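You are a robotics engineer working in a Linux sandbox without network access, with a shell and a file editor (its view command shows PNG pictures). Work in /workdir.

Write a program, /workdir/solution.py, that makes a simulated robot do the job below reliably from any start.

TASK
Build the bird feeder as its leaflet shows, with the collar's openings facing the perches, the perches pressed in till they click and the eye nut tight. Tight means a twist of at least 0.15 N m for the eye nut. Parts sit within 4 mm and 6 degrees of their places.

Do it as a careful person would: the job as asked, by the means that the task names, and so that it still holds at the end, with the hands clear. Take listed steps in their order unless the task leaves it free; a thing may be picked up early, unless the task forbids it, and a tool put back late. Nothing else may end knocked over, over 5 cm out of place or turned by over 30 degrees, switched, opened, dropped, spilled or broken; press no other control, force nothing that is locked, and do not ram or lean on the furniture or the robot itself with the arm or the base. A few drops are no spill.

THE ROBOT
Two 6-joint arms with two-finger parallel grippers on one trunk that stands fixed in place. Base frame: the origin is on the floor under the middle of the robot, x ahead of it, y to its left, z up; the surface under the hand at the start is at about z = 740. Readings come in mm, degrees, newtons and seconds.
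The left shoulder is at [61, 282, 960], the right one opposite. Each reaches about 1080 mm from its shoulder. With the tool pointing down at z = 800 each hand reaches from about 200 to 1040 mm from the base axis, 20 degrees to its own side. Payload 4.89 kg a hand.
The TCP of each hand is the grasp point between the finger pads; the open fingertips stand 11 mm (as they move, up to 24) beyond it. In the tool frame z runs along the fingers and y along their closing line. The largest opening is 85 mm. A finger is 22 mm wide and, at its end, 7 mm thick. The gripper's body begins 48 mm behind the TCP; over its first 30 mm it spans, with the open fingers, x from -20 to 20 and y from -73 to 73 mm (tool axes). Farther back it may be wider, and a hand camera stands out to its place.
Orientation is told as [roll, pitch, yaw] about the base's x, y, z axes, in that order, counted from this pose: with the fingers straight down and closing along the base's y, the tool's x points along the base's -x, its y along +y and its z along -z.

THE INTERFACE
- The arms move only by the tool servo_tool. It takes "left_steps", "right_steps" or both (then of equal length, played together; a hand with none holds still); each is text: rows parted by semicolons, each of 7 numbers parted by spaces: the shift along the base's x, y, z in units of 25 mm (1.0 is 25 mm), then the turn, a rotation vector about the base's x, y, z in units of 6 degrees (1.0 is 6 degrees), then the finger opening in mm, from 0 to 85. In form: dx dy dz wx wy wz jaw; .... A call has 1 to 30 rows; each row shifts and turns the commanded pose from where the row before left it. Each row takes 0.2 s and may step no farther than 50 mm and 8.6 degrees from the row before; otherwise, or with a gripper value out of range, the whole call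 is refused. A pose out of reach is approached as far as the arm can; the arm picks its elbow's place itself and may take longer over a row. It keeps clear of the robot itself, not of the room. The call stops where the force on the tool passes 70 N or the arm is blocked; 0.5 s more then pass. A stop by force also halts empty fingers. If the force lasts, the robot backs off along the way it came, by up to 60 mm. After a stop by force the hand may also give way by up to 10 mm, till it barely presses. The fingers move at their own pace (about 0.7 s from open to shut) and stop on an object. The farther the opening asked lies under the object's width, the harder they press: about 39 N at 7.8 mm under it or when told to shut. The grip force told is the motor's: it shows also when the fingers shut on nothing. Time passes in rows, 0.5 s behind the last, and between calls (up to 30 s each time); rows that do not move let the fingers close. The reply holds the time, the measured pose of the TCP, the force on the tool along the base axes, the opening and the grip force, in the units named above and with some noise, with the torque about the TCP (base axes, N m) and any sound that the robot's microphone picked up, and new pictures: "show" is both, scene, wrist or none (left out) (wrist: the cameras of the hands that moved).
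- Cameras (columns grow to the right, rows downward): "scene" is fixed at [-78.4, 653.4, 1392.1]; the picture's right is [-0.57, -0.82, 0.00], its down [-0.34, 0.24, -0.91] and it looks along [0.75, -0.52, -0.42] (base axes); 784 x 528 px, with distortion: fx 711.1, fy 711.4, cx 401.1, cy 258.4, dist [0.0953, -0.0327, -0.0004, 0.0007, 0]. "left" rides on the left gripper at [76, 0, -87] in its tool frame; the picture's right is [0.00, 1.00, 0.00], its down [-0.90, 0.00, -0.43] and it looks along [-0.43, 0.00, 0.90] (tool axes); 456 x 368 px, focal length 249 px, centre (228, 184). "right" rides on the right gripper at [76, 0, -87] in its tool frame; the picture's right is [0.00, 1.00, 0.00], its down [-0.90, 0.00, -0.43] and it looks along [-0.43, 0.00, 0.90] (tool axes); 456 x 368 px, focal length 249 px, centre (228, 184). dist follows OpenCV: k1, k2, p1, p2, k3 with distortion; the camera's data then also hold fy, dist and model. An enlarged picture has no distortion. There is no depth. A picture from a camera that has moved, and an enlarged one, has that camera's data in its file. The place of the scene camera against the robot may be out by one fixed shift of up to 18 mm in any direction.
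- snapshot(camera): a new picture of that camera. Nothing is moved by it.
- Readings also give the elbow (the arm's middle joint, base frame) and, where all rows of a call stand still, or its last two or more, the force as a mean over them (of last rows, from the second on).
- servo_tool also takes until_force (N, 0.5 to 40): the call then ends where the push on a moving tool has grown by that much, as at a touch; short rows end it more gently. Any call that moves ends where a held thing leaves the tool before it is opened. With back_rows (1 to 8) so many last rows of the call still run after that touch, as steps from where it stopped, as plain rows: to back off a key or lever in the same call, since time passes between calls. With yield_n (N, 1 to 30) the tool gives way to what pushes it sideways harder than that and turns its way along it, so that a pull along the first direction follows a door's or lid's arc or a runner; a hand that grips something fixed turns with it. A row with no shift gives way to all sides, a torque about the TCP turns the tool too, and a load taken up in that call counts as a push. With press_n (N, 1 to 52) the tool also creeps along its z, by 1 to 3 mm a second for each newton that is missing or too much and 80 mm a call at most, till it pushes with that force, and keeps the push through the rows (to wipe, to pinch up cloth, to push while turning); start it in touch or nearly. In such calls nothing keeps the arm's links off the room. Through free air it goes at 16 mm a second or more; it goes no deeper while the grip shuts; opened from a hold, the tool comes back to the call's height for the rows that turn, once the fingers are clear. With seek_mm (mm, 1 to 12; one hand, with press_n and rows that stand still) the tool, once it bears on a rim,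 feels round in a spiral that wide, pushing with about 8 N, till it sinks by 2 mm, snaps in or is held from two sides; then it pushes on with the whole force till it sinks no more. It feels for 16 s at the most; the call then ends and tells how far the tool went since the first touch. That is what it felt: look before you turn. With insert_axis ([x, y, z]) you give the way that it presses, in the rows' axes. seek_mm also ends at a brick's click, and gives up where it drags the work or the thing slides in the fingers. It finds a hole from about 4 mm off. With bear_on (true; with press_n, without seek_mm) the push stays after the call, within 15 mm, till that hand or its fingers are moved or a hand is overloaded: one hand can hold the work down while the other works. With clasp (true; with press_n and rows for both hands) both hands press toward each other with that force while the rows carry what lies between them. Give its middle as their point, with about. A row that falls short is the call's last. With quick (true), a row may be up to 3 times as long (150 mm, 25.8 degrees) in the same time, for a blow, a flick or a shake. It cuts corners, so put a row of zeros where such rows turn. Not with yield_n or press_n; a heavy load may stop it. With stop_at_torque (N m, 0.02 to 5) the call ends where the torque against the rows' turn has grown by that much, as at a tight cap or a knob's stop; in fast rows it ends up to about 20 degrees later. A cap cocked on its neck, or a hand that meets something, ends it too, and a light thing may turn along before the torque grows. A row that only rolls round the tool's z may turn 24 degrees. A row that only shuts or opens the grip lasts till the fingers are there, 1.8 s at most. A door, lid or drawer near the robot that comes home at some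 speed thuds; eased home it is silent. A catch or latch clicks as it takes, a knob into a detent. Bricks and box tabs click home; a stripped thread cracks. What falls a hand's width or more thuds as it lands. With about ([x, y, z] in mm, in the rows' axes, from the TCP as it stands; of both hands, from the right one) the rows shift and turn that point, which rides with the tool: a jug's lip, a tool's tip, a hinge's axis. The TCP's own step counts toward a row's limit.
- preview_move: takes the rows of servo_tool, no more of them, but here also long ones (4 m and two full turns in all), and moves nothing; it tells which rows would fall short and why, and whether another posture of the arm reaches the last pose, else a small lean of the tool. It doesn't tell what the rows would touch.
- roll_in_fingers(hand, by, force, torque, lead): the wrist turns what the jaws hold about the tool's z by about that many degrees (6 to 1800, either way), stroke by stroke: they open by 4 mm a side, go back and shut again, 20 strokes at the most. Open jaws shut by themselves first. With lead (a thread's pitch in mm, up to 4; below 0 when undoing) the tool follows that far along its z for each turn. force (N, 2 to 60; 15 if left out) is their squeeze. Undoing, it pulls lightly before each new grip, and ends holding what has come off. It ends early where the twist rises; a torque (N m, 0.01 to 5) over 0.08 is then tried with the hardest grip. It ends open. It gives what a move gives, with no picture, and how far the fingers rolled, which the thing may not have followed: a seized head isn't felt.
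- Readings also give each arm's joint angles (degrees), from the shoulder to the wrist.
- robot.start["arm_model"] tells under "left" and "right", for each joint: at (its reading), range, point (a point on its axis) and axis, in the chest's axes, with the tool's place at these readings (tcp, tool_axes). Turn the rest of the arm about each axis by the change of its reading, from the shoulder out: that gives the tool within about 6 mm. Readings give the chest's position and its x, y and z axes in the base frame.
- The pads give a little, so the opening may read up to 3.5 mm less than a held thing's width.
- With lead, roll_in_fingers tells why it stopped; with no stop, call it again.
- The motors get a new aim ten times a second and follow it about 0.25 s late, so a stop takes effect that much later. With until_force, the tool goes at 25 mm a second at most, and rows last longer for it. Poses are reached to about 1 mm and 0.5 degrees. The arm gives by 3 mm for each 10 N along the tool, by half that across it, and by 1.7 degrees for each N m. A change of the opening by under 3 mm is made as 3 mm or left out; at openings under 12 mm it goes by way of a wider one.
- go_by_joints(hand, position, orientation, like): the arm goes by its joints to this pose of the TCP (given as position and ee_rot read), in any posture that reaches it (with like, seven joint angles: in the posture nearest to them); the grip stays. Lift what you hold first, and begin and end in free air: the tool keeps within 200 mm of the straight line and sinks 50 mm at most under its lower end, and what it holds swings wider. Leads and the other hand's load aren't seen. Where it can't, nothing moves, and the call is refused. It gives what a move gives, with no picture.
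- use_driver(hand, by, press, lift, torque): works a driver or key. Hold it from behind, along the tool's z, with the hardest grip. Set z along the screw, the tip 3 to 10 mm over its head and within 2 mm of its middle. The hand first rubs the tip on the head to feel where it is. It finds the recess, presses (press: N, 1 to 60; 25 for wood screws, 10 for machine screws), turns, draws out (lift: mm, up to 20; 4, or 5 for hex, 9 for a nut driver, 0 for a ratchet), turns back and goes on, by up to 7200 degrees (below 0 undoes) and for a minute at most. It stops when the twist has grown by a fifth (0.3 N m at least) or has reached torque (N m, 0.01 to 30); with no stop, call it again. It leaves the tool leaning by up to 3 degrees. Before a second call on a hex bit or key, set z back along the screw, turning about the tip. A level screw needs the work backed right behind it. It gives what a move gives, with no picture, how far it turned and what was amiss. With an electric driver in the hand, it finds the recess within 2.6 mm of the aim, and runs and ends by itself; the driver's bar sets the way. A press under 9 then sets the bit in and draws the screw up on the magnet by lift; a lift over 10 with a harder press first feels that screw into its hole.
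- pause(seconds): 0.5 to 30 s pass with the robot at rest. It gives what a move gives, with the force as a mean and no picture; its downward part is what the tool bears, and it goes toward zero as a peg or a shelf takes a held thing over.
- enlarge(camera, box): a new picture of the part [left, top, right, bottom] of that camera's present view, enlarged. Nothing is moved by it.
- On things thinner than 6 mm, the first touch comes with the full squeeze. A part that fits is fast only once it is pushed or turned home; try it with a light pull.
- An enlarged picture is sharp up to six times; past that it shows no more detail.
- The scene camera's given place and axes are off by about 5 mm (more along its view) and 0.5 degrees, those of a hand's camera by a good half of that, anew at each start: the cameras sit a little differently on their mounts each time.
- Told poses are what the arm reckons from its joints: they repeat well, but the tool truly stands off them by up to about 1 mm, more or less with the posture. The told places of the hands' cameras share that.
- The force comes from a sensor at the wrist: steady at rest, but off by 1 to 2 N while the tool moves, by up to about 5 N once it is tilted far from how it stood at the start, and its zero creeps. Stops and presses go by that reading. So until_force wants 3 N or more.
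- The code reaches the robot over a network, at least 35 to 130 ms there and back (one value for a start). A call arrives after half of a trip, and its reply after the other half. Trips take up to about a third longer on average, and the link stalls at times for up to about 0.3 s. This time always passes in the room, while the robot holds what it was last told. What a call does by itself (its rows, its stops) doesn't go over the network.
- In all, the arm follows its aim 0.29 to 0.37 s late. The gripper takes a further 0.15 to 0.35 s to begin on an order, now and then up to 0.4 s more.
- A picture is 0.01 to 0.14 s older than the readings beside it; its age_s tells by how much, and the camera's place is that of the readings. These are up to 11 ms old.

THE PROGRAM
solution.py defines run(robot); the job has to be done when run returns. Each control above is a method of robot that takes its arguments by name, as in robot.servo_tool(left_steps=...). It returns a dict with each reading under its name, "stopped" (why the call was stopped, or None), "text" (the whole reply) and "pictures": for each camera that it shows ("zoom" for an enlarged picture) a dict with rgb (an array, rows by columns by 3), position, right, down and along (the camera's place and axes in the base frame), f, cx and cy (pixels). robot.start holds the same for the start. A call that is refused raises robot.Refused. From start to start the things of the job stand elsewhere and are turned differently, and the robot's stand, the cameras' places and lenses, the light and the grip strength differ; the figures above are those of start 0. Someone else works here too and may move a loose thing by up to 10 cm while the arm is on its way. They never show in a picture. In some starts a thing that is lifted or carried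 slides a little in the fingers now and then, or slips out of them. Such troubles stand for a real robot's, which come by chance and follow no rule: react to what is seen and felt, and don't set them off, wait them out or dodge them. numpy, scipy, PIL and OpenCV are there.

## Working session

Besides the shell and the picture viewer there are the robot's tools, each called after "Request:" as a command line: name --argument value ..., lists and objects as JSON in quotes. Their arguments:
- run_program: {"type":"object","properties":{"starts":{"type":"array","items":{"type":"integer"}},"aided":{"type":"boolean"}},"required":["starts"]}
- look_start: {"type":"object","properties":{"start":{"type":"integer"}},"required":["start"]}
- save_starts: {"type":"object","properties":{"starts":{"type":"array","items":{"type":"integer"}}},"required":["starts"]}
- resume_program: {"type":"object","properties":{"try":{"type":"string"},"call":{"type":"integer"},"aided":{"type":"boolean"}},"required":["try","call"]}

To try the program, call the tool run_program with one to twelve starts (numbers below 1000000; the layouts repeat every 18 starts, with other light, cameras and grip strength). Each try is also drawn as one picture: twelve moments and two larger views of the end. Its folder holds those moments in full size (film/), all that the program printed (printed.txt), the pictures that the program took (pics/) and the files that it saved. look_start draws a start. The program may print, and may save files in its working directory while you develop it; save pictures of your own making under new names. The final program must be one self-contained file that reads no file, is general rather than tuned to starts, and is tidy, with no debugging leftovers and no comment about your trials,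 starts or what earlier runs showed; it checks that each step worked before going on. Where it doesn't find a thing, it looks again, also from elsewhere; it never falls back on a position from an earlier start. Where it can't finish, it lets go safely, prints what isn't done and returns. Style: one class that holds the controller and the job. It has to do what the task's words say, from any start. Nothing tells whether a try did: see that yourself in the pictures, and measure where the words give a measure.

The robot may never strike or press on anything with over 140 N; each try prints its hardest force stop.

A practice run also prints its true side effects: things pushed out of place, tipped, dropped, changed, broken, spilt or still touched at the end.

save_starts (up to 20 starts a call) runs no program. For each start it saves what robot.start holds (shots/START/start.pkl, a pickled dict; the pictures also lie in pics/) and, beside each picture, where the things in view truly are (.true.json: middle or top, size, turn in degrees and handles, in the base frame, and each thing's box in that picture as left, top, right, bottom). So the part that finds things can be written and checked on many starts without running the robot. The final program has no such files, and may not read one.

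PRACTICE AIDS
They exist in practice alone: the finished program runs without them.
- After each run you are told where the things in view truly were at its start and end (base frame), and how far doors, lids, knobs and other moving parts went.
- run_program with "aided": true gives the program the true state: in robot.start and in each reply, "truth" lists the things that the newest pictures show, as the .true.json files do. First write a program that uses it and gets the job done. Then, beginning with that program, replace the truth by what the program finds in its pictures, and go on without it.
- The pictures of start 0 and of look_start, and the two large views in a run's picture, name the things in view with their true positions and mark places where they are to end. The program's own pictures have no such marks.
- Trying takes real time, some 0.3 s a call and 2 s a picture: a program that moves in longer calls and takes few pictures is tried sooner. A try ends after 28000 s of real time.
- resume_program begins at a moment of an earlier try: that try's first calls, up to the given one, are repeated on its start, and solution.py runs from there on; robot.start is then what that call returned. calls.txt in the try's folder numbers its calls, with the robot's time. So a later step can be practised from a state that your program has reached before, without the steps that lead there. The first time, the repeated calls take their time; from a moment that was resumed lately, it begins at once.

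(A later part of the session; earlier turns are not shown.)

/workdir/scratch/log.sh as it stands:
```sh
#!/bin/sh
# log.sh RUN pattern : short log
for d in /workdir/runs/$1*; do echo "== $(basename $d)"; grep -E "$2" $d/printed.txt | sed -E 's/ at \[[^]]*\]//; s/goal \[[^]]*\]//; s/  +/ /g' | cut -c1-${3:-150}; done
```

```bash
cd /workdir; cat src/d_look.py src/e_plan.py
```

```text
    # ---- Looking

    def viewpoint(self, hand, point, distance, yaw, lean, name=None):
        """A free tool pose, near the wished yaw and lean, from which the camera sees a point."""
        arm, cloud = self.arms[hand], self.obstacles()
        others = self.obstacles(name) if name else np.empty((0, 3))
        others = others[others[:, 2] > point[2] + 10] - point
        yaw += self.sway + np.degrees(np.arctan2(*(point - arm.base)[1::-1])) / 2
        options = sorted((abs(turn - yaw) / 40 + abs(tilt - lean) / 20 + 2 * (far - 1), turn, tilt, far)
                         for turn in range(-120, 121, 15) for tilt in (0, 12, 25, 38)
                         for far in (1, 1.25, 1.6))
        best, least = None, np.inf
        for cost, turn, tilt, far in options:
            if cost > least:
                break
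            tool = tool_pose((0, 0, 0), (0, -tilt, turn))
            ray = carry(tool, (-.2, 0, .98))
            tool[:3, 3] = point - ray * distance * far - carry(tool, arm.mount[:3, 3])
            reach, roll, _ = self.links(hand, tool)
            if reach < 4 or roll < 0 or self.clearances(hand, tool, 85, cloud).min() < 25:
                continue
            in_sight = np.linalg.norm(np.cross(others, ray), axis=1) < 35
            cost += min(in_sight.sum() / 30, 2) + 10 / reach
            if cost < least:
                best, least = tool, cost
        if best is None:
            raise RuntimeError(f'the {hand} camera finds no place to look from')
        return best

    def look(self, hand, point, distance, yaw, lean, name=None):
        self.travel(hand, self.viewpoint(hand, point, distance, yaw, lean, name), 85)

    def survey(self, yaw=0):
        """Looks over the whole table for the parts that are loose and for what else stands there."""
        views = []
        for hand, x, y in (('left', 760, 280), ('left', 950, 280), ('left', 760, 0),
                           ('right', 950, 0), ('right', 950, -300), ('right', 760, -300)):
            self.look(hand, np.array([x, y, self.table]), 390, yaw, 12 * (x > 900))
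            views.append(self.picture(hand))
        ground = np.dstack([self.cells, np.full(self.room.shape, self.table)])
        bare = np.max([self.sample(view.colours['wood'] * view.open, self.project(view, ground))
                       for view in views], axis=0) > .6
        bare = cv2.morphologyEx(bare.astype(np.uint8), cv2.MORPH_OPEN, np.ones((3, 3)))
        top = cv2.morphologyEx(bare, cv2.MORPH_CLOSE, np.ones((19, 19)))
        self.room = top.astype(float)
        names = ['dish'] * (not self.mounted) + [name for name in ORDER if name not in self.mounted]
        self.places = {name: place for name, place in self.places.items() if name == 'dish'}
        for name in names + names:
            place = self.search(name, views)
            if place is not None:
                self.places[name] = self.alike(name, place)
        for view in views:
            self.hide(view, self.things())
        seen = np.max([self.sample(view.open, self.project(view, ground)) for view in views], axis=0)
        foreign = cv2.morphologyEx(((seen > .9) & (bare == 0)).astype(np.uint8), cv2.MORPH_OPEN,
                                   np.ones((2, 2)))
        self.room = 10 * cv2.distanceTransform(top & (1 - foreign), cv2.DIST_L2, 5)
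        depth = 10 * cv2.distanceTransform(foreign, cv2.DIST_L2, 5)
        behind = (depth > 0) & (depth < 110) & (np.cumsum(bare, axis=0) > 5)
        behind &= np.indices(behind.shape).sum(0) % 2 == 0
        self.clutter = np.c_[self.cells[behind], self.table + 2 * depth[behind]]
        self.find_block()

    def alike(self, name, place):
        """Keeps the dish's yaw, which its outline does not show."""
        if name == 'dish' and name in self.places:
            return pose(place[:3, 3], (0, 0, yaw_of(self.places[name])))
        return place

    def find_block(self):
        """Notes where the block is, while both perches stand in it."""
        perches = [self.places.get(name) for name in ORDER if name.startswith('perch')]
        if all(place is not None and place[2, 2] > .9 for place in perches):
            first, second = (place[:3, 3] for place in perches)
            yaw = np.degrees(np.arctan2(*(second - first)[1::-1]))
            place = pose((*(first + second)[:2] / 2, self.table + 16), (0, 0, yaw))
            self.block = carry(place, np.mgrid[-65:66:10, -25:26:10, :1].reshape(3, -1).T)

    def spot(self, hand, name):
        """Brings the places of a part and of its neighbours up to date from one picture."""
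        view, found = self.picture(hand), False
        loose = self.things().keys() - self.mounted.keys()
        for other in sorted(loose, key=lambda other: (other != name, other)):
            part, place = part_of(other), self.places[other]
            covered = other == 'dish' and 'tube' in self.mounted
            if other != name and (covered or self.showing(view, part, place) < .99):
                continue
            score, shifted = self.match(view, part, place, 6)
            if score < .6 or other == name != 'dish':
                better = self.search(other, [view], place[:3, 3])
                if better is not None and self.match(view, part, better, 1)[0] > score + .03:
                    self.places[other] = shifted = self.alike(other, better)
                    score = .6
            if other == name and score > .35:
                self.places[name], found = shifted, True
        self.find_block()
        return found

    def close_up(self, hand, name, place):
        """An enlarged picture of a part, without what other parts hide of it."""
        part = part_of(name)
        view = self.picture(hand, carry(place, part.corners))
        eye = self.camera(view)[:3, 3]

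        def distance(other, there):
            return np.linalg.norm(carry(there, part_of(other).middle) - eye)

        self.hide(view, {other: there for other, there in self.things().items()
                         if other not in (name, 'dish')
                         and (name == 'dish' or distance(other, there) < distance(name, place))})
        return view

    def find(self, hand, name, yaw=0, lean=0):
        """Brings a hand's camera over a part, looking elsewhere if it is not where it was."""
        part = part_of(name)
        for turn in (0, 45, -45, 0):
            if name not in self.places:
                self.survey(turn)
            if name in self.places:
                self.look(hand, carry(self.places[name], part.middle), 190 + 1.5 * part.radius,
                          yaw + turn, lean, name)
                if self.spot(hand, name):
                    return
                if turn:
                    self.survey(turn)
        raise RuntimeError(f'the {name} is not to be seen')

    def fit_resting(self, views, name, place, slack=1):
        """Fits a part that rests on the table, starting from about where it is."""
        part = part_of(name)
        rest = min(part.rests, key=lambda rest: abs(cosine(rest[0]) - place[2, 2]))
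        heading, middle = heading_of(place, rest), carry(place, part.middle)
        spread = ((6, 6, 1.5, 12 * part.flat + .1, 2, 8) if rest[0] % 180
                  else (6, 6, slack, .1 * slack, .1 * slack, 8 * part.flat + .05))
        place = self.resting(part, rest, heading, middle)
        return self.fit(views, part, place, spread, pose(carry(place, part.middle), (0, 0, heading)))

    def fit_dish(self, view, slack=1):
        """Fits the dish to a picture: first its rim, then its yaw by the sockets."""
        dish, place = PARTS['dish'], self.places['dish']
        place = self.resting(dish, dish.rests[0], yaw_of(place), place[:3, 3])
        place, agreeing = max((self.fit_resting([view], 'dish', start, slack)
                               for start in (place, self.match(view, dish, place, 15)[1])),
                              key=lambda option: option[1])
        if 'perch 2' in self.mounted:
            return place, agreeing
        return self.fit([view], dish, self.socket_yaw(view, place),
                        (1, 1, slack, .1 * slack, .1 * slack, 1), widths=(1.5, 1.2, .8, .6))

    def measure(self, hand, name):
        """Finds the exact pose of a part on the table, with the hand that is to use it."""
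        part = part_of(name)
        if name == 'dish' and self.mounted:
            self.look(hand, self.places[name][:3, 3], 300, 0, 38 if 'top' in self.mounted else 12)
            self.follow_dish(hand)
            return
        self.find(hand, name, *(-40, 25) * (name == 'collar'))
        views = [self.close_up(hand, name, self.places[name])]
        place, agreeing = (self.fit_dish(views[0]) if name == 'dish'
                           else self.fit_resting(views, name, self.places[name]))
        if name == 'collar' or part.flat or place[2, 2] < .9:
            self.look(hand, carry(place, part.middle), 190 + 1.5 * part.radius, 40, 25, name)
            views.append(self.close_up(hand, name, place))
            place, agreeing = self.fit_resting(views, name, place)
        if agreeing < .45:
            raise RuntimeError(f'the {name} does not look as expected')
        if name == 'collar' and place[2, 2] > .9:
            place = self.arch_yaw(views, place)
        self.places[name] = place

    def calibrate(self, hand):
        """Finds from views of the dish how a camera sits on its hand."""
        views, singly = [], []
        self.arms[hand].correction = pose()
        self.find(hand, 'dish', -55)
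        for distance, yaw, lean in ((205, -35, 38), (205, 35, 38), (400, 55, 0), (0, 0, 0)):
            views.append(self.close_up(hand, 'dish', self.places['dish']))
            place = self.places['dish'] = self.fit_dish(views[-1], 6)[0]
            singly.append(inverse(self.camera(views[-1])) @ place)
            if distance:
                self.look(hand, place[:3, 3], distance, yaw, lean, 'dish')
        for slack in (9, .02):
            level = pose((*place[:2, 3], self.table), (0, 0, yaw_of(place)))
            place, agreeing = self.fit(views, PARTS['dish'], level, (9, 9, slack, .1, .1, 5),
                                       widths=[.8] * 4, singly=singly)
            if agreeing < .7 or np.abs(self.arms[hand].correction[:3, 3]).max() > 14:
                raise RuntimeError('the views of the dish do not agree')
            if abs(place[2, 3] - self.table) > 4:
                self.table = place[2, 3]
        self.places['dish'] = place

    def follow_dish(self, hand):
        """Measures the dish again from where the hand is."""
        load = self.arms[hand].load
        view = self.close_up(hand, 'dish', self.places['dish'])
        if load:
            self.hide(view, {load.name: view.tool @ load.grip})
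        place, agreeing = self.fit_dish(view, .7)
        if agreeing < .55:
            self.spot(hand, 'dish')
            raise RuntimeError('the dish is not where it was')
        self.places['dish'] = place

    def follow_load(self, hand):
        """Allows for the held part having slid in the fingers; tells by how much."""
        load, tool = self.arms[hand].load, self.measured(hand)
        part, place = part_of(load.name), tool @ load.grip
        pads = pose(carry(tool, (0, 0, fingertip(load.width) - 8)), (0, 0, yaw_of(tool)))
        slides = [pads @ pose(turn=(0, tilt, 0)) @ inverse(pads) @ raised(place, -sag)
                  for sag in range(0, 28 if part.height > 38 else 15, 7)
                  for tilt in (0,) + (-10, 10, -20, 20) * (not load.name.startswith('perch'))]
        view = self.picture(hand, np.vstack([carry(slid, part.corners) for slid in slides]))
        steady = self.fit([view], part, place, (.3, .3, .3, .2, .4, .2), pads, (2, 1.2, .8))[1]
        if steady > .75:
            return 0
        spread = (.3, .2, 4, .2, .1 if load.name.startswith('perch') else 4, .2)
        expected, seen, agreeing = len(self.contour(view, part, place, True)[0]) + 1, place, 0
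        for slid in slides:
            slid, share = self.fit([view], part, slid, spread, pads)
            share *= min(len(self.contour(view, part, slid, True)[0]) / (.9 * expected), 1)
            if share > agreeing:
                seen, agreeing = slid, share
        if agreeing < max(steady + .15, .55):
            if steady < .3:
                raise RuntimeError(f'the {load.name} is not where it should be in the fingers')
            return 0
        load.grip = inverse(tool) @ seen
        return np.linalg.norm(carry(seen, part.corners) - carry(place, part.corners), axis=1).max()

    def inspect(self, hand, name):
        """Measures how a part sits in the feeder."""
        part, views = part_of(name), []
        for yaw in (-40, 40):
            self.look(hand, carry(self.things()[name], part.middle), 220 + part.radius, yaw, 25, name)
            if not views or name != 'nut':
                self.follow_dish(hand)
            views.append(self.close_up(hand, name, self.things()[name]))
        place = self.things()[name]
        place, agreeing = max(
            (self.fit(views, part, raised(place, height) @ pose(turn=(0, 0, yaw)),
                      (2, 2, 4, 1, 1, 8 if part.flat else .1))
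             for height in (0, 7, -7) for yaw in range(0, 180 if part.flat else 1, 30)),
            key=lambda option: option[1])
        off = (inverse(self.places['dish']) @ place)[:2, 3]
        if agreeing < .4 or abs(np.hypot(*off) - SOCKET_OFFSET * name.startswith('perch')) > 6:
            del self.mounted[name]
            self.places[name] = self.resting(part, part.rests[0], 0, place[:3, 3])
            raise RuntimeError(f'the {name} is not in its place')
        if name == 'collar':
            place = self.arch_yaw(views, place)
        elif name.startswith('perch'):
            turn = wrapped(np.degrees(np.arctan2(off[1], off[0])), 180)
            self.places['dish'] = self.places['dish'] @ pose(turn=(0, 0, turn))
        self.mounted[name] = inverse(self.places['dish']) @ place
        self.places.pop(name, None)

    # ---- Planning

    def opening(self, name, place):
        """The width across which a part is gripped as it lies, and the opening to come with."""
        width = part_of(name).width
        if place[2, 2] < .9:
            width = {'nut': 25, 'perch': 60}.get(name.split()[0], width)
        if name in self.mounted:
            return width, self.letting_go(name, width)
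        return width, min(width + 24, 85)

    def grasps(self, name, place):
        """Tool poses that take a part as it lies, each with a cost and the height to come from."""
        part, (width, opening) = part_of(name), self.opening(name, place)
        axis, top = place[:3, 2], carry(place, part.surface)[:, 2].max()
        floor = NUT_HOME + 1.5 if name == 'dish' and 'roof' in self.mounted else part.floor
        if axis[2] > .9:
            yaws = yaw_of(place) + np.array([90, -90]) if part.flat else np.arange(-150, 151, 15)
            options = [(.4 * rank, yaw, lean) for yaw in yaws for rank, lean in enumerate(part.leans)]
        else:
            heading = np.degrees(np.arctan2(axis[1], axis[0]))
            options = [(0, heading + turn, lean) for turn in (0, 180)
                       for lean in (-50, -44, -36, -20, 0, 20, 36, 44)]
        for cost, yaw, lean in options:
            corner = 11 * sine(abs(lean))
            if axis[2] > .9:
                depth = part.depth
                point = carry(place, (0, 0, floor + depth * cosine(lean) + corner))
            else:
                point = carry(place, (0, 0, part.waist))
                headroom = point[2] - self.table - 1.8 - corner
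                depth = np.clip(headroom / cosine(lean), 5, 9)
                point[2] += max(depth * cosine(lean) - headroom, 0)
            tool = tool_pose(point, (0, -lean, wrapped(yaw))) @ pose((0, 0, depth - fingertip(width)))
            yield cost, tool, top + 12 - (point[2] - depth * cosine(lean) - corner)

    def holding(self, name, grip, goal):
        """The tool pose that holds a part at a goal. On the table it may be left to tip upright."""
        tool = goal @ inverse(grip)
        _, pitch, yaw = angles_of(tool)
        up = tool[2, :3]
        lean = np.degrees(np.arctan2(-up[0], -up[2]))
        allowed = np.clip(lean, -48, 44)
        if lean == allowed:
            return tool
        if abs(lean - allowed) > 28 or name != 'nut':
            return None
        tool = tool_pose((0, 0, 0), (0, -allowed, yaw))
        place = tool @ grip
        tool[:3, 3] = goal[:3, 3] - (*place[:2, 3], carry(place, part_of(name).corners)[:, 2].min())
        lowest = carry(tool, [(x, 0, fingertip(25)) for x in (-11, 11)])[:, 2].min()
        return raised(tool, max(self.table + 1.5 - lowest, 0))

    def plan(self, name, place, goals, hands=HANDS):
        """The easiest way to take a part from a pose to one of the goals, or None.

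        A goal is a cost, a pose of the part and the height from which it is lowered there.
        """
        width, opening = self.opening(name, place)
        cloud, best, known = self.obstacles(name), None, {}
        picks = [(cost + self.strain(hand, tool, opening, cloud, rise), hand, tool, rise)
                 for cost, tool, rise in self.grasps(name, place) for hand in hands]
        for cost, hand, tool, rise in sorted(picks, key=lambda pick: pick[0]):
            grip = inverse(tool) @ place
            for extra, goal, drop in goals:
                if cost + extra >= (best.cost if best else np.inf):
                    continue
                there = self.holding(name, grip, goal)
                if there is None or (name == 'nut' and drop > 25 and there[2, 2] > -.99):
                    continue
                key = (hand, *np.round(np.r_[there[:3, 3] / 2, angles_of(there)]))
                if key not in known:
                    known[key] = self.strain(hand, there, self.letting_go(name, width), cloud, drop)
                total = cost + extra + known[key] + abs(yaw_of(there) - yaw_of(tool)) / 150
                if total < (best.cost if best else np.inf):
                    best = SimpleNamespace(cost=total, hand=hand, tool=tool, rise=rise, goal=goal,
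                                           drop=drop, final=True)
        return best

    @staticmethod
    def letting_go(name, width):
        """The opening with which a part is let go."""
        return width + (8 if name.startswith('perch') else 14)

    def seats(self, name):
        """The goals that are a part's place in the feeder."""
        part, dish = part_of(name), self.places['dish']
        drop = part.entry - part.seat + (25 if part.entry == ROD_TIP else 35)
        places = [dish @ pose((0, 0, part.seat))]
        if name.startswith('perch'):
            taken = [seat[0, 3] for other, seat in self.mounted.items() if other.startswith('perch')]
            places = [places[0] @ pose((x, 0, 0)) for x in (SOCKET_OFFSET, -SOCKET_OFFSET)
                      if not any(x * other > 0 for other in taken)]
        yaws = yaw_of(dish) + np.array([0, 180]) if part.keyed else np.arange(-180, 180, 15)
        return [(0, pose(place[:3, 3], (0, 0, yaw)), drop) for place in places for yaw in yaws]

    def mounting(self, name, place, hands=HANDS):
        """The easiest way to take a part from a pose straight to its place in the feeder."""
        if place[2, 2] < .9 and not name.startswith('perch'):
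            return None
        if name == 'nut':
            hands = [hand for hand in hands if self.screwing_room(hand, self.places['dish']) > 8]
        return self.plan(name, place, self.seats(name), hands)

    def screwing_room(self, hand, dish):
        """The reach that an arm has to spare with its tool upright over the rod."""
        return self.links(hand, tool_pose(carry(dish, (0, 0, ROD_TIP + 60)), (0, 0, 0)))[0]

    def free_spots(self, name):
        """Points of the table for a part, each with its room and its distance from the edges."""
        part = part_of(name)
        free = self.room > part.radius + 25
        spots, cloud = self.cells[free], self.obstacles(name)[::3, :2]
        room = np.array([np.linalg.norm(cloud - spot, axis=1).min() for spot in spots]) - part.radius
        return np.c_[spots, np.full(len(spots), self.table)], room, self.room[free]

    def staging(self, name):
        """A way to set a part down on the table so that it is easier to take."""
        part, place = part_of(name), self.places[name]
        spots, room, inside = self.free_spots(name)
        users = [hand for hand in HANDS
                 if name != 'nut' or self.screwing_room(hand, self.places['dish']) > 8] or HANDS
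        distances = np.array([np.linalg.norm(spots - self.arms[hand].base, axis=1) for hand in users])
        costs = (np.linalg.norm(spots - place[:3, 3], axis=1) / 250 + 40 / np.clip(room, 1, 90)
                 + np.maximum(140 - inside, 0) / 45 + np.maximum(distances.min(0) - 790, 0) / 40
                 + np.maximum(distances.max(0) - 870, 0) / 80)
        chosen = []
        for index in np.argsort(costs):
            if room[index] > 25 and len(chosen) < 8 and all(
                    np.linalg.norm(spots[index] - spot) > 50 for spot in chosen):
                chosen.append(spots[index])
        for spot in chosen:
            yaws = np.arange(-180, 180, 15 if place[2, 2] > .9 else 30)
            goals = [(0, pose(spot, (0, 0, yaw)), 25) for yaw in yaws]
            if part.keyed or part.flat:
                ways = [self.mounting(name, goal) for _, goal, _ in goals[:len(goals) // 2:2]]
                ways = [way for way in ways for _ in range(2)][:len(goals) // 2] * 2
                goals = [(way.cost, *goal[1:]) for way, goal in zip(ways, goals) if way]
            elif not self.mounting(name, goals[0][1]):
                continue
            way = self.plan(name, place, goals)
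            if way:
                return way
        if place[2, 2] < .9:
            rest = (np.degrees(np.arccos(place[2, 2])), 0, 0)
            return self.plan(name, place, [
                (rank / 2 + abs(yaw - 180) / 30, self.resting(part, rest, yaw, spot), 25)
                for rank, spot in enumerate(chosen) for yaw in range(120, 241, 15)])
        return None

    def next_move(self, name):
        """The way to a part's place in the feeder, or first to a better place on the table."""
        way = self.mounting(name, self.places[name])
        if not (way and way.cost < 9) and not name.startswith('perch'):
            other = self.staging(name)
            if other and not (way and way.cost < other.cost):
                other.final = False
                return other
        return way

    def can_finish(self, dish):
        """Goes through the job in thought: whether it can be done with the dish at a pose."""
        if max(self.screwing_room(hand, dish) for hand in HANDS) < 20:
            return False
        known = self.places, self.mounted
        self.places, self.mounted = {**self.places, 'dish': dish}, dict(self.mounted)
        try:
            for name in [name for name in ORDER if name in self.places.keys() - self.mounted.keys()]:
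                for _ in range(3):
                    way = self.next_move(name)
                    if not way or way.cost > 8:
                        return False
                    self.places[name] = way.goal
                    if way.final:
                        break
                self.mounted[name] = inverse(dish) @ self.places.pop(name)
            return True
        finally:
            self.places, self.mounted = known

    def dish_goal(self):
        """The nearest free pose of the dish in which the arms can finish the feeder, or None."""
        dish = self.places['dish']
        turns = (0,) if 'perch 2' in self.mounted else (0, -25, 25, -55, 55, 90)
        options = sorted(
            ((np.linalg.norm(spot - dish[:3, 3]) / 40 + abs(turn) / 30 + 10 / room, turn, spot)
             for spot, room, _ in zip(*self.free_spots('dish')) for turn in turns
             if room > 12 and max(self.screwing_room(hand, pose(spot)) for hand in HANDS) > 26),
            key=lambda option: option[0])
        tried = []
        for _, turn, spot in options:
            if len(tried) < 50 and not any(
                    turn == other and np.linalg.norm(spot - there) < 35 for other, there in tried):
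                tried.append((turn, spot))
                goal = pose(spot, (0, 0, yaw_of(dish) + turn))
                if self.plan('dish', dish, [(0, goal, 15)]) and self.can_finish(goal):
                    return goal
        return pose(tried[0][1], (0, 0, yaw_of(dish))) if tried else None
```

```bash
cd /workdir; cat src/f_job.py; cat dev/hook.py dev/drop.py
```

```text
    # ---- Handling

    def take(self, name, way):
        """Grips a part that has just been measured."""
        hand, part, place = way.hand, part_of(name), self.things()[name]
        arm, (width, opening) = self.arms[hand], self.opening(name, place)
        self.travel(hand, raised(way.tool, way.rise), opening)
        view = self.close_up(hand, name, place)
        seen, agreeing = self.fit([view], part, place, (3, 3, .5, .2, .2, 2))
        if agreeing < .25 or np.linalg.norm((seen - place)[:3, 3]) > 4:
            raise RuntimeError(f'the {name} is not where it was')
        if not self.glide(hand, way.tool, 5, 1, until_force=7):
            if np.linalg.norm((self.measured(hand) - way.tool)[:3, 3]) > 3:
                raise RuntimeError(f'the fingers met something on the way to the {name}')
        self.shut(hand, name, width)
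        grip = inverse(self.measured(hand)) @ place
        grip[1, 3] -= carry(grip, (0, 0, part.floor))[1]
        arm.load = SimpleNamespace(name=name, grip=grip, width=self.gap(hand), origin=place)

    def shut(self, hand, name, width):
        self.arms[hand].jaw = 0
        self.servo(hand, [np.zeros(6)] * 8)
        if not width - min(4.5, width / 2) < self.gap(hand) < width + 3:
            raise RuntimeError(f'the fingers did not get hold of the {name}')

    def lift(self, name, way):
        """Takes a part off the table and makes sure that it has come along."""
        self.take(name, way)
        self.move(way.hand, raised(self.arms[way.hand].aim, 8 if name == 'dish' else 18), 6)
        if name != 'dish' and self.follow_load(way.hand) > 4:
            self.lower(way.hand, way.tool)
            self.let_go(way.hand)
            raise RuntimeError(f'the {name} slid in the fingers')

    def lower(self, hand, tool, beyond=3):
        """Lowers the tool to a pose till it touches; tells how far above the pose it stayed."""
        arm = self.arms[hand]
        free = self.measured(hand)[2, 3] - tool[2, 3] < 14 or self.glide(
            hand, raised(tool, 6), 4, until_force=6)
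        if free:
            self.glide(hand, raised(tool, -beyond), 1.5, 1, until_force=4)
        self.check_hold(hand)
        arm.aim[:3, 3] = self.measured(hand)[:3, 3]
        return arm.aim[2, 3] - tool[2, 3]

    def let_go(self, hand):
        """Opens the fingers and lifts them clear of what they held."""
        arm = self.arms[hand]
        load, arm.load = arm.load, None
        top = carry(arm.aim @ load.grip, part_of(load.name).surface)[:, 2].max()
        self.set_jaw(hand, self.letting_go(load.name, load.width))
        self.move(hand, raised(arm.aim, max(top + 40 - arm.aim[2, 3], 30)), 15)

    def set_down(self, hand, goal, drop):
        """Sets the held part down on the table."""
        load = self.arms[hand].load
        part, tool = part_of(load.name), self.holding(load.name, load.grip, goal)
        self.travel(hand, raised(tool, drop))
        self.lower(hand, tool, 6)
        place = self.measured(hand) @ load.grip
        rest = min(part.rests, key=lambda rest: abs(cosine(rest[0]) - goal[2, 2]))
        self.places[load.name] = self.resting(part, rest, heading_of(place, rest),
                                              carry(place, part.middle))
        self.mounted.pop(load.name, None)
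        self.let_go(hand)

    def put_aside(self, hand):
        """Sets the held part down as it is, on a free spot near where it came from."""
        arm = self.arms[hand]
        load, cloud = arm.load, self.obstacles()
        part, (spots, room, _) = part_of(load.name), self.free_spots(load.name)
        costs = np.linalg.norm(spots - load.origin[:3, 3], axis=1) + 3000 / np.clip(room, 1, 60)
        for spot, there in itertools.product(spots[np.argsort(costs)[:120]],
                                             (load.origin, arm.aim @ load.grip)):
            goal = pose(spot - there[:3, 3]) @ there
            goal = raised(goal, self.table - carry(goal, part.surface)[:, 2].min())
            tool = self.holding(load.name, load.grip, goal)
            if tool is not None and self.strain(hand, tool, load.width + 14, cloud, 40) < np.inf:
                return self.set_down(hand, goal, 40)
        self.lower(hand, raised(arm.aim, self.table - arm.aim[2, 3]))
        return self.let_go(hand)

    def insert(self, name, way):
        """Brings the held part to its place in the feeder; tells whether it went all the way."""
        hand, part = way.hand, part_of(name)
        seat = inverse(self.places['dish']) @ way.goal
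        self.travel(hand, raised(way.goal @ inverse(self.arms[hand].load.grip), way.drop))
        self.mounted[name] = seat
        slid = self.follow_load(hand)
        self.follow_dish(hand)
        goal, load = self.places['dish'] @ seat, self.arms[hand].load
        if slid and self.strain(hand, goal @ inverse(load.grip), load.width, self.obstacles(),
                                way.drop) == np.inf:
            raise RuntimeError(f'the {name} slid too far in the fingers')
        return self.feel_in(hand, goal, part.entry - part.seat + 4)

    def feel_in(self, hand, goal, height):
        """Lowers the held part to a goal from a height, feeling for the way where it is stopped."""
        arm = self.arms[hand]
        name, grip = arm.load.name, arm.load.grip
        tool = pose(goal[:3, 3], (0, 0, yaw_of(goal))) @ inverse(grip)
        if np.linalg.norm(turn_of(tool @ inverse(arm.aim))) < 1.2:
            tool[:3, :3] = arm.aim[:3, :3]
        self.move(hand, raised(tool, height + 2), 10)
        tool[:3, 3] = goal[:3, 3] - self.measured(hand)[:3, :3] @ grip[:3, 3]
        self.move(hand, raised(tool, height), 10)
        engaged = 8 if name == 'tube' else part_of(name).entry - part_of(name).seat - 4
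        aim, least = tool, np.inf
        while (short := self.lower(hand, aim)) > 1.5:
            if short < least - 5:
                tool, least = aim, short
                probes = list(carry(pose(turn=(0, 0, yaw_of(tool))), PROBES))
                probes = probes[:6] if short < engaged else probes
            if not probes and short < engaged:
                return False
            if not probes:
                raise RuntimeError(f'the {name} does not go in')
            aim = pose(probes.pop(0)) @ tool
            self.move(hand, raised(arm.aim, 4), 4, 0)
            self.move(hand, raised(aim, arm.aim[2, 3] - aim[2, 3]), 4)
        return True

    def click_home(self, name):
        """Presses on the middle of a perch with the edge of the shut fingertips till it clicks."""
        place = self.things()[name]
        bar, cloud = carry(place, (0, 0, 36)), self.obstacles(name)
        options = []
        for hand, turn, lean in itertools.product(HANDS, (90, -90), (8, 18, 30, 38)):
            for side in (1, -1):
                tool = tool_pose(bar, (0, -side * lean, wrapped(yaw_of(place) + turn)))
                tool = tool @ pose((-10 * side, 0, -fingertip(0)))
                options.append((self.strain(hand, tool, 0, cloud, 20) + lean / 20, hand, tool))
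        cost, hand, tool = min(options, key=lambda option: option[0])
        if cost == np.inf:
            raise RuntimeError(f'the {name} cannot be pressed')
        self.travel(hand, raised(tool, 13), 0)
        if abs(self.lower(hand, tool, 5)) > 4.5:
            raise RuntimeError(f'the fingers missed the {name}')
        for _ in range(35):
            if self.clicks or self.force(hand)[2] > 56 or self.measured(hand)[2, 3] < tool[2, 3] - 8:
                break
            self.glide(hand, raised(self.arms[hand].aim, -1.5), 1.5, 2)
        self.move(hand, raised(tool, 25), 10)
        if not self.clicks:
            raise RuntimeError(f'the {name} does not click')

    def twist(self, hand):
        return self.reading[hand + '_wrist_torque'][2]

    def screw(self, hand):
        """Turns the nut down by half turns, pressing so that the feeder does not turn along."""
        arm, idle = self.arms[hand], self.twist(hand)
        last = np.degrees(np.arctan2(*(self.places['dish'][:3, 3] - arm.base)[1::-1])) - 125
        for _ in range(24):
            if yaw_of(arm.aim) < last + 30:
                load, arm.load = arm.load, None
                self.set_jaw(hand, 42)
                self.move(hand, tool_pose(arm.aim[:3, 3] + (0, 0, 1), (0, 0, yaw_of(arm.aim) + 180)))
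                self.shut(hand, 'nut', PARTS['nut'].width)
                arm.load = load
            angle = min(yaw_of(arm.aim) - last, 180)
            count = int(angle / 7.5) + 1
            free = self.servo(hand, [(0, 0, 0, 0, 0, -angle / count)] * count, press_n=8,
                              stop_at_torque=.12)
            self.tight = not free and self.tighten(hand, idle)
            arm.aim = self.measured(hand)
            if self.tight:
                return

    def tighten(self, hand, idle):
        """Turns on in small steps, pressing ever harder; tells whether the twist is reached."""
        for press in range(12, 25):
            self.servo(hand, [(0, 0, 0, 0, 0, -1)] * 3 + [np.zeros(6)] * 2, press_n=press)
            if self.twist(hand) - idle > 2 * TIGHT:
                break
        return self.twist(hand) - idle > 1.5 * TIGHT

    # ---- The job

    def persist(self, step, *arguments, tries=4):
        """Runs a step again, after clearing the hands, as long as something gets in its way."""
        for attempt in range(tries):
            self.sway = (0, 0, 25, -25, 45, -45)[attempt % 6]
            try:
                if attempt:
                    self.clear_hands()
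                return step(*arguments)
            except Exception as trouble:
                self.report(trouble)
        raise RuntimeError('giving up')

    def report(self, trouble):
        print(f'Trouble: {trouble}.')
        self.troubled = True

    def clear_hands(self):
        """Puts down what a hand holds and lifts the fingers clear."""
        for hand, arm in self.arms.items():
            if arm.load:
                self.put_aside(hand)
            if arm.aim[2, 3] < self.table + 260:
                self.set_jaw(hand, max(arm.jaw, self.gap(hand) + 8))
                self.glide(hand, self.within_reach(
                    hand, raised(arm.aim, self.table + 260 - arm.aim[2, 3])), 20)

    def nearest(self, name):
        """The hand that is nearest to a part."""
        if name not in self.things():
            self.survey()
        if name not in self.things():
            raise RuntimeError(f'the {name} is not to be seen')
        point = self.things()[name][:3, 3]
        return min(HANDS, key=lambda hand: np.linalg.norm(point - self.arms[hand].base))

    def decide(self, name, planner):
        """Plans a move of a part, and plans it again once the hand has had a close look."""
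        nearest = self.nearest(name)
        way, measured = planner(name), []
        while (hand := way.hand if way else nearest) not in measured:
            self.measure(hand, name)
            way, measured = planner(name), measured + [hand]
        return way

    def place_dish(self):
        """Moves the dish till the arms can finish the feeder; tells whether it was moved."""
        self.troubled, moves = False, 0
        while moves < 3 and 'nut' not in self.mounted and not self.can_finish(self.places['dish']):
            goal = self.dish_goal()
            way = goal is not None and self.decide(
                'dish', lambda name: self.plan(name, self.places[name], [(0, goal, 15)]))
            if not way:
                break
            self.lift('dish', way)
            self.set_down(way.hand, goal, way.drop)
            self.measure(way.hand, 'dish')
            moves += 1
        return moves > 0

    def fetch(self, name):
        """Takes a part so that it can be fitted, by way of the table if it needs a new grip."""
        for _ in range(6):
            way = self.decide(name, self.next_move)
            if (self.troubled or not way) and self.place_dish():
                continue
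            if not way:
                break
            self.lift(name, way)
            if way.final:
                return way
            self.set_down(way.hand, way.goal, way.drop)
        raise RuntimeError(f'the arms find no way to fit the {name}')

    def sits(self, name):
        """Whether a part was seen to sit as it should."""
        seat = self.mounted[name]
        if name == 'nut':
            return self.tight and seat[2, 3] < NUT_HOME + 3
        return (seat[2, 3] < part_of(name).seat + 2.5
                and (not part_of(name).keyed or abs(wrapped(yaw_of(seat), 180)) < 2.5))

    def set_right(self, hand, name):
        """Grips a part in the feeder again, and seats it or screws it on."""
        part, dish, place = part_of(name), self.places['dish'], self.things()[name]
        yaw = yaw_of(place) - part.keyed * wrapped(yaw_of(self.mounted[name]), 180)
        goal = pose((*place[:2, 3], dish[2, 3] + part.seat), (0, 0, yaw))
        way = self.plan(name, place, [(0, goal, 30)], [hand])
        if not way:
            hand = other_hand(hand)
            self.inspect(hand, name)
            way = self.plan(name, self.things()[name], [(0, goal, 30)], [hand])
        if not way:
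            raise RuntimeError(f'the {name} cannot be set right')
        self.take(name, way)
        if name == 'nut':
            self.screw(hand)
        else:
            self.feel_in(hand, goal, max(place[2, 3] - goal[2, 3], 0) + .5)
        self.release(hand)

    def release(self, hand):
        """Leaves the held part in the feeder."""
        load = self.arms[hand].load
        seat = inverse(self.places['dish']) @ self.measured(hand) @ load.grip
        self.mounted[load.name] = pose(seat[:3, 3], (0, 0, yaw_of(seat)))
        self.places.pop(load.name, None)
        self.let_go(hand)

    def mount(self, name):
        """Fits a part, and sets it right till it is felt or seen to sit as it should."""
        if self.troubled:
            self.measure(self.nearest('dish'), 'dish')
        part = part_of(name)
        if name in self.mounted:
            hand = self.nearest(name)
        else:
            way = self.fetch(name)
            hand, self.clicks, self.tight = way.hand, 0, False
            seated = self.insert(name, way)
            if name == 'nut':
                self.screw(hand)
            self.release(hand)
            if seated and not (part.keyed or part.flat):
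                return
        for attempt in range(5):
            self.inspect(hand, name)
            if self.sits(name) or (self.clicks and attempt > 1):
                break
            self.set_right(hand, name)
        else:
            raise RuntimeError(f'the {name} does not sit as it should')
        if name.startswith('perch') and not self.clicks:
            self.click_home(name)

    def build(self):
        left = list(ORDER)
        try:
            self.persist(self.survey)
            for hand in HANDS:
                self.persist(self.calibrate, hand)
            self.persist(lambda: self.measure(self.nearest('nut'), 'nut'))
            self.persist(self.place_dish)
            for name in ORDER:
                self.persist(self.mount, name, tries=10)
                left.remove(name)
                print(f'Fitted the {name}.')
        except RuntimeError:
            print('Not done:', ', '.join(left))
        try:
            self.clear_hands()
            for hand in HANDS:
                self.park(hand)
        except RuntimeError as trouble:
            self.report(trouble)


def run(robot):
    FeederBuilder(robot).build()


# ======== development hook (not part of the final program)
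import pickle, sys, time, traceback
np.set_printoptions(precision=1, suppress=True, linewidth=200)
NAMES = {'feeder dish': 'dish', 'seed cone': 'cone', 'port collar': 'collar', 'perch': 'perch', 'seed tube': 'tube',
         'tube top': 'top', 'rain roof': 'roof', 'eye nut': 'nut'}
class Proxy:
    def __init__(s, robot):
        s.robot = robot; s.start = robot.start; s.Refused = robot.Refused; s.last = None; s.calls = 0
    def __getattr__(s, name):
        f = getattr(s.robot, name)
        def call(**kw):
            s.last = f(**kw); s.calls += 1
            h = s.last.get('heard')
            if h: print('   HEARD', h, 'call', s.calls)
            return s.last
        return call
class Debug(FeederBuilder):
    count = 0
    truth = []
    def develop(self, hand, data, gap):
        stack = [f.name for f in traceback.extract_stack()[:-2] if f.name not in ('persist', 'build', 'run', '<module>')]
        self.truth = self.robot.last.get('truth') or []
        pickle.dump(dict(hand=hand, data=dict(data), gap=gap, truth=self.truth, stack=stack[-5:], places=self.places, mounted=self.mounted,
                         arms={h: vars(a) for h, a in self.arms.items()}, table=self.table, room=self.room.astype(np.float16), call=self.robot.calls,
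                         block=self.block, clutter=self.clutter), open('v%03d.pkl' % self.count, 'wb'))
        self.count += 1
        return super().develop(hand, data, gap)
    def error(self, part, place):
        kind = [k for k, p in PARTS.items() if p is part][0]
        mid = carry(place, (0, 0, {'dish': 89, 'perch': 18, 'nut': 20.7}.get(kind, part.middle[2])))
        near = [t for t in self.truth if NAMES.get(t['name']) == kind]
        tilt = np.degrees(np.arccos(np.clip(place[2, 2], -1, 1)))
        text = '%s at %s yaw %.1f tilt %.1f' % (kind, mid, yaw_of(place), tilt)
        if near:
            t = min(near, key=lambda t: np.linalg.norm(mid - t['centre']))
            text += ' ERR %s dyaw %.1f truetilt %s' % (mid - t['centre'], wrapped(yaw_of(place) - t['yaw'], 90), t['tilt'])
        return text
    def fit(self, views, part, place, *a, **k):
        out, agreeing = super().fit(views, part, place, *a, **k)
        who = '/'.join(f.name for f in traceback.extract_stack()[-3:-1])
        self.agree.append(round(float(agreeing), 2))
        if 'fit_dish' not in who and 'genexpr' not in who and 'follow_load' not in who:
            print('   v%03d %s fit %.2f moved %s' % (self.count - 1, who, agreeing, (out - place)[:3, 3]), self.error(part, out))
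        return out, agreeing
    agree = []
    def measure(self, hand, name):
        super().measure(hand, name)
        print('   MEASURED', hand, self.error(part_of(name), self.places[name]))
    def inspect(self, hand, name):
        self.agree = []
        try: super().inspect(hand, name)
        finally: print('   v%03d inspect agree' % (self.count - 1), sorted(self.agree[1 + (name != 'nut'):])[::-1][:4])
        print('   INSPECT', hand, self.mounted[name][:3, 3], 'rel yaw %.1f' % wrapped(yaw_of(self.mounted[name]), 180), self.error(part_of(name), self.things()[name]))
    def survey(self, *a):
        super().survey(*a)
        print('survey', ' '.join('%s(%d,%d)%s' % (n, *p[:2, 3], 'U' if p[2, 2] > .9 else 'L') for n, p in self.places.items()), len(self.clutter))
    def calibrate(self, h):
        super().calibrate(h); a = self.arms[h]
        print('calib', h, a.correction[:3, 3], np.round(turn_of(a.correction), 2).tolist(), 'table %.1f' % self.table)
    def take(self, name, way):
        print('TAKE', name, way.hand, 'cost %.1f' % way.cost, angles_of(way.tool), 'goal', way.goal[:3, 3], 'call', self.robot.calls, 't', self.reading['time_s'])
        super().take(name, way)
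    def follow_load(self, hand):
        load = self.arms[hand].load; g = load.grip; self.agree = []
        slid = super().follow_load(hand)
        print('   v%03d GRIP' % (self.count - 1), self.agree, 'gap', self.gap(hand), self.error(part_of(load.name), self.measured(hand) @ g))
        if load.grip is not g: print('   SLID %.1f' % slid, self.error(part_of(load.name), self.measured(hand) @ load.grip))
        return slid
    def lower(self, hand, tool, *a):
        short = super().lower(hand, tool, *a)
        print('   lower', tool[:2, 3], 'short %.1f' % short, self.force(hand))
        return short
    def use(self, control, **kw):
        n = self.clicks; before = self.reading
        r = super().use(control, **kw)
        if self.clicks > n: print('   CLICK at', [before[h + '_ft_force'][2] for h in HANDS])
        if 'press_n' in kw:
            h = 'left' if 'left_steps' in kw else 'right'
            print('   screw press', kw['press_n'], 'z', r[h + '_position'][2], 'yaw', r[h + '_ee_rot'][2], 'tz', r[h + '_wrist_torque'][2], 'gap', r[h + '_finger_gap'], 'STOP' * bool(r['stopped']))
        elif r.get('stopped') and 'until_force' not in kw: print('   STOPPED', r['stopped'])
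        return r
    def report(self, trouble):
        super().report(trouble)
        print('   at call', self.robot.calls, 'picture', self.count, [f.name for f in traceback.extract_tb(trouble.__traceback__)][1:])
        if not isinstance(trouble, RuntimeError): print('BUG', traceback.format_exc())
def run(robot):
    t = time.time()
    Debug(Proxy(robot)).build()
    print('real time %.0f' % (time.time() - t))
    print(' ' * 2600 + '.')

# ======== stress test: drops carried parts on purpose (development only)
class Dropper(Debug):
    dropped = set()
    def travel(self, hand, target, opening=None):
        load = self.arms[hand].load
        if not hasattr(self, 'dice'): self.dice = np.random.default_rng(int(self.robot.start['pictures']['left']['rgb'].sum()) % 100000)
        self.fuse = None
        if load and load.name not in self.dropped and load.name != 'dish' and sys._getframe(1).f_code.co_name == 'insert':
            self.dropped.add(load.name)
            if self.dice.random() < .45: self.fuse = hand, int(self.dice.integers(0, 9))
        try: super().travel(hand, target, opening)
        finally: self.fuse = None
    fuse = None
    def use(self, control, **kw):
        if self.fuse and self.fuse[0] + '_steps' in kw:
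            hand, n = self.fuse; rows = kw[hand + '_steps'].split(';')
            if n >= len(rows): self.fuse = hand, n - len(rows)
            else:
                load = self.arms[hand].load; self.fuse = None
                wide = min(self.gap(hand) + 14, 85)
                rows = rows[:n] + [' '.join(r.split()[:6] + [str(wide)]) for r in rows[n:n + 4]]
                kw[hand + '_steps'] = ';'.join(rows)
                super().use(control, **kw)
                r = super().use(control, **{hand + '_steps': ';'.join(['0 0 0 0 0 0 0'] * 7)})
                print('DROPPED', load.name, 'from', load.origin[:3, 3], 'tool at', r[hand + '_position'], 'dish', self.places['dish'][:2, 3])
                r = dict(r, stopped='dropped'); self.after = load.name
                return r
        return super().use(control, **kw)
    after = None
    def develop(self, hand, data, gap):
        view = super().develop(hand, data, gap)
        seen = [t for t in self.truth if self.after and NAMES.get(t['name']) == self.after.split()[0]]
        if seen:
            print('LANDED', self.after, [(t['centre'], t['tilt']) for t in seen]); self.after = None
        return view
def run(robot):
    t = time.time()
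    Dropper(Proxy(robot)).build()
    print('real time %.0f' % (time.time() - t))
    print(' ' * 2600 + '.')
```

```bash
cd /workdir/scratch; ls -la ../runs | tail -12; ./log.sh 021 'DROPPED|LANDED|Trouble|BUG|Not done|Fitted|real time' 130 | uniq -c | awk '/==/{n=0} {n++; if(n<=30) print}' | cut -c5-
```

```text
drwxr-xr-x  4 agent agent  4096 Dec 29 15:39 020_start28
drwxr-xr-x  4 agent agent  4096 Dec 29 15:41 020_start29
drwxr-xr-x  4 agent agent  4096 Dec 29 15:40 020_start34
drwxr-xr-x  4 agent agent  4096 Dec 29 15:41 020_start35
drwxr-xr-x  4 agent agent 20480 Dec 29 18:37 021_start30
drwxr-xr-x  4 agent agent  4096 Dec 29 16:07 021_start31
drwxr-xr-x  4 agent agent 12288 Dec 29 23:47 021_start32
drwxr-xr-x  4 agent agent 20480 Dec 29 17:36 021_start33
drwxr-xr-x  4 agent agent 20480 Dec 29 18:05 021_start36
drwxr-xr-x  4 agent agent 16384 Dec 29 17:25 021_start37
drwxr-xr-x  4 agent agent  4096 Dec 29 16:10 021_start41
drwxr-xr-x  4 agent agent  4096 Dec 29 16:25 021_start44
  1 == 021_start30
  1 Fitted the cone.
  1 Fitted the collar.
  1 DROPPED perch 1 from [859.6 59.7 744.9] tool dish [ 854.9 -191.1]
  1 Trouble: the perch 1 slipped out of the fingers.
  1 LANDED perch 1 [([795.0, 122.0, 764.0], 0), ([924.0, -130.0, 747.0], 90)]
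  1 Fitted the perch 1.
 10 Trouble: the arms find no way to fit the perch 2.
  1 Not done: perch 2, tube, top, roof, nut
  1 real time 9391
  1 == 021_start31
  1 DROPPED cone from [858.1 234.1 738.7] tool dish [ 860.9 -121.4]
  1 Trouble: the cone slipped out of the fingers.
  1 LANDED cone [([852.0, 241.0, 754.0], 0)]
  1 Fitted the cone.
  1 DROPPED collar from [ 708.3 -121.5 739.4] tool dish [ 860.7 -120.8]
  1 Trouble: the collar slipped out of the fingers.
  1 LANDED collar [([627.0, -37.0, 760.0], 180)]
  4 Trouble: the collar does not look as expected.
  5 Trouble: the arches of the collar are not to be seen.
  1 Not done: collar, perch 1, perch 2, tube, top, roof, nut
  1 real time 478
  1 == 021_start32
  1 Fitted the cone.
  1 DROPPED collar from [ 891.7 -114.9 739.3] tool dish [849.5 89.7]
  1 Trouble: the collar slipped out of the fingers.
  1 LANDED collar [([935.0, -135.0, 769.0], 88)]
  1 Trouble: the collar does not look as expected.
  1 Trouble: the arms find no way to fit the collar.
  1 Trouble: the dish slipped out of the fingers.
  3 Trouble: the arms find no way to fit the collar.
  1 == 021_start33
  1 Fitted the cone.
  1 Trouble: the collar is not where it was.
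  1 Trouble: the collar slid in the fingers.
  1 DROPPED collar from [761.4 172.3 739. ] tool dish [ 834.5 -203.7]
  1 Trouble: the collar slipped out of the fingers.
  1 LANDED collar [([780.0, 195.0, 760.0], 0)]
  1 Trouble: the collar slid too far in the fingers.
  1 Fitted the collar.
  1 DROPPED perch 1 from [749.8 49.5 745.3] tool dish [ 834.9 -203.7]
  1 Trouble: the perch 1 slipped out of the fingers.
  1 LANDED perch 1 [([713.0, -19.0, 747.0], 90), ([819.0, 57.0, 764.0], 0)]
  1 Trouble: the arms find no way to fit the perch 1.
  3 Trouble: the dish slipped out of the fingers.
  2 Trouble: the arms find no way to fit the perch 1.
  1 Trouble: the dish slipped out of the fingers.
  1 Trouble: the arms find no way to fit the perch 1.
  1 Trouble: the dish slipped out of the fingers.
  1 Not done: perch 1, perch 2, tube, top, roof, nut
  1 real time 5769
  1 == 021_start36
  1 Fitted the cone.
  1 Fitted the collar.
  1 DROPPED perch 1 from [797. 168.1 744.6] tool dish [810.1 9.7]
  1 Trouble: the perch 1 slipped out of the fingers.
  1 LANDED perch 1 [([731.0, 193.0, 764.0], 0), ([775.0, 170.0, 763.0], 90)]
  2 Trouble: the arms find no way to fit the perch 1.
  1 Trouble: the perch 1 does not look as expected.
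  6 Trouble: the arms find no way to fit the perch 1.
  1 Not done: perch 1, perch 2, tube, top, roof, nut
  1 real time 7502
  1 == 021_start37
  1 Fitted the cone.
  1 Fitted the collar.
  1 DROPPED perch 1 from [874.9 -25.9 747.9] tool dish [ 834. -223.4]
  1 Trouble: the perch 1 slipped out of the fingers.
  1 LANDED perch 1 [([730.0, -64.0, 747.0], 90), ([940.0, -10.0, 764.0], 0)]
  1 Trouble: the perch 1 does not look as expected.
  2 Trouble: the dish slipped out of the fingers.
  2 Trouble: the arms find no way to fit the perch 1.
  1 Trouble: the dish slipped out of the fingers.
  1 Trouble: the arms find no way to fit the perch 1.
  2 Trouble: the dish slipped out of the fingers.
  1 Not done: perch 1, perch 2, tube, top, roof, nut
  1 real time 5121
  1 == 021_start41
  1 Trouble: the views of the dish do not agree.
  1 DROPPED cone from [696.7 36.1 739.6] tool dish [855.3 -89. ]
  1 Trouble: the cone slipped out of the fingers.
  1 LANDED cone [([726.0, 11.0, 753.0], 112)]
  1 Trouble: the cone does not look as expected.
  1 Trouble: the cone slid in the fingers.
  1 Trouble: the cone is not where it should be in the fingers.
  1 Trouble: the cone slipped out of the fingers.
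  1 Fitted the cone.
  1 DROPPED collar from [883.7 96.6 739.4] tool dish [855.9 -88.9]
  1 Trouble: the collar slipped out of the fingers.
  1 LANDED collar [([901.0, 50.0, 768.0], 90)]
  9 Trouble: the collar is not where it was.
  1 Not done: collar, perch 1, perch 2, tube, top, roof, nut
  1 real time 645
  1 == 021_start44
  1 Fitted the cone.
  1 Fitted the collar.
  1 DROPPED perch 1 from [827.3 241.5 745.1] tool dish [810.5 -19.1]
  1 Trouble: the perch 1 slipped out of the fingers.
  1 LANDED perch 1 [([769.0, 203.0, 764.0], 0), ([827.0, 242.0, 764.0], 0)]
  1 Fitted the perch 1.
  1 DROPPED perch 2 from [769.1 202.8 745.2] tool dish [811.3 -19.2]
  1 Trouble: the perch 2 slipped out of the fingers.
  1 LANDED perch 2 [([698.0, 165.0, 747.0], 90), ([798.0, 37.0, 768.0], 0)]
  1 Trouble: the perch 2 does not look as expected.
  1 Fitted the perch 2.
  1 DROPPED tube from [ 966.8 -254.5 739.5] tool dish [810.1 -19.4]
  1 Trouble: the tube slipped out of the fingers.
  1 LANDED tube [([1040.0, -258.0, 765.0], 90)]
  1 Fitted the tube.
  1 Fitted the top.
  1 DROPPED roof from [ 773.4 -329.1 738.9] tool dish [809.5 -19.1]
  1 Trouble: the roof slipped out of the fingers.
  1 LANDED roof [([774.0, -329.0, 758.0], 0)]
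  1 Fitted the roof.
  1 Fitted the nut.
  1 real time 1567
```

```bash
cd /workdir; nproc; free -g
```

```text
2
               total        used        free      shared  buff/cache   available
Mem:               3           0           3           0           0           3
Swap:              0           0           0
```

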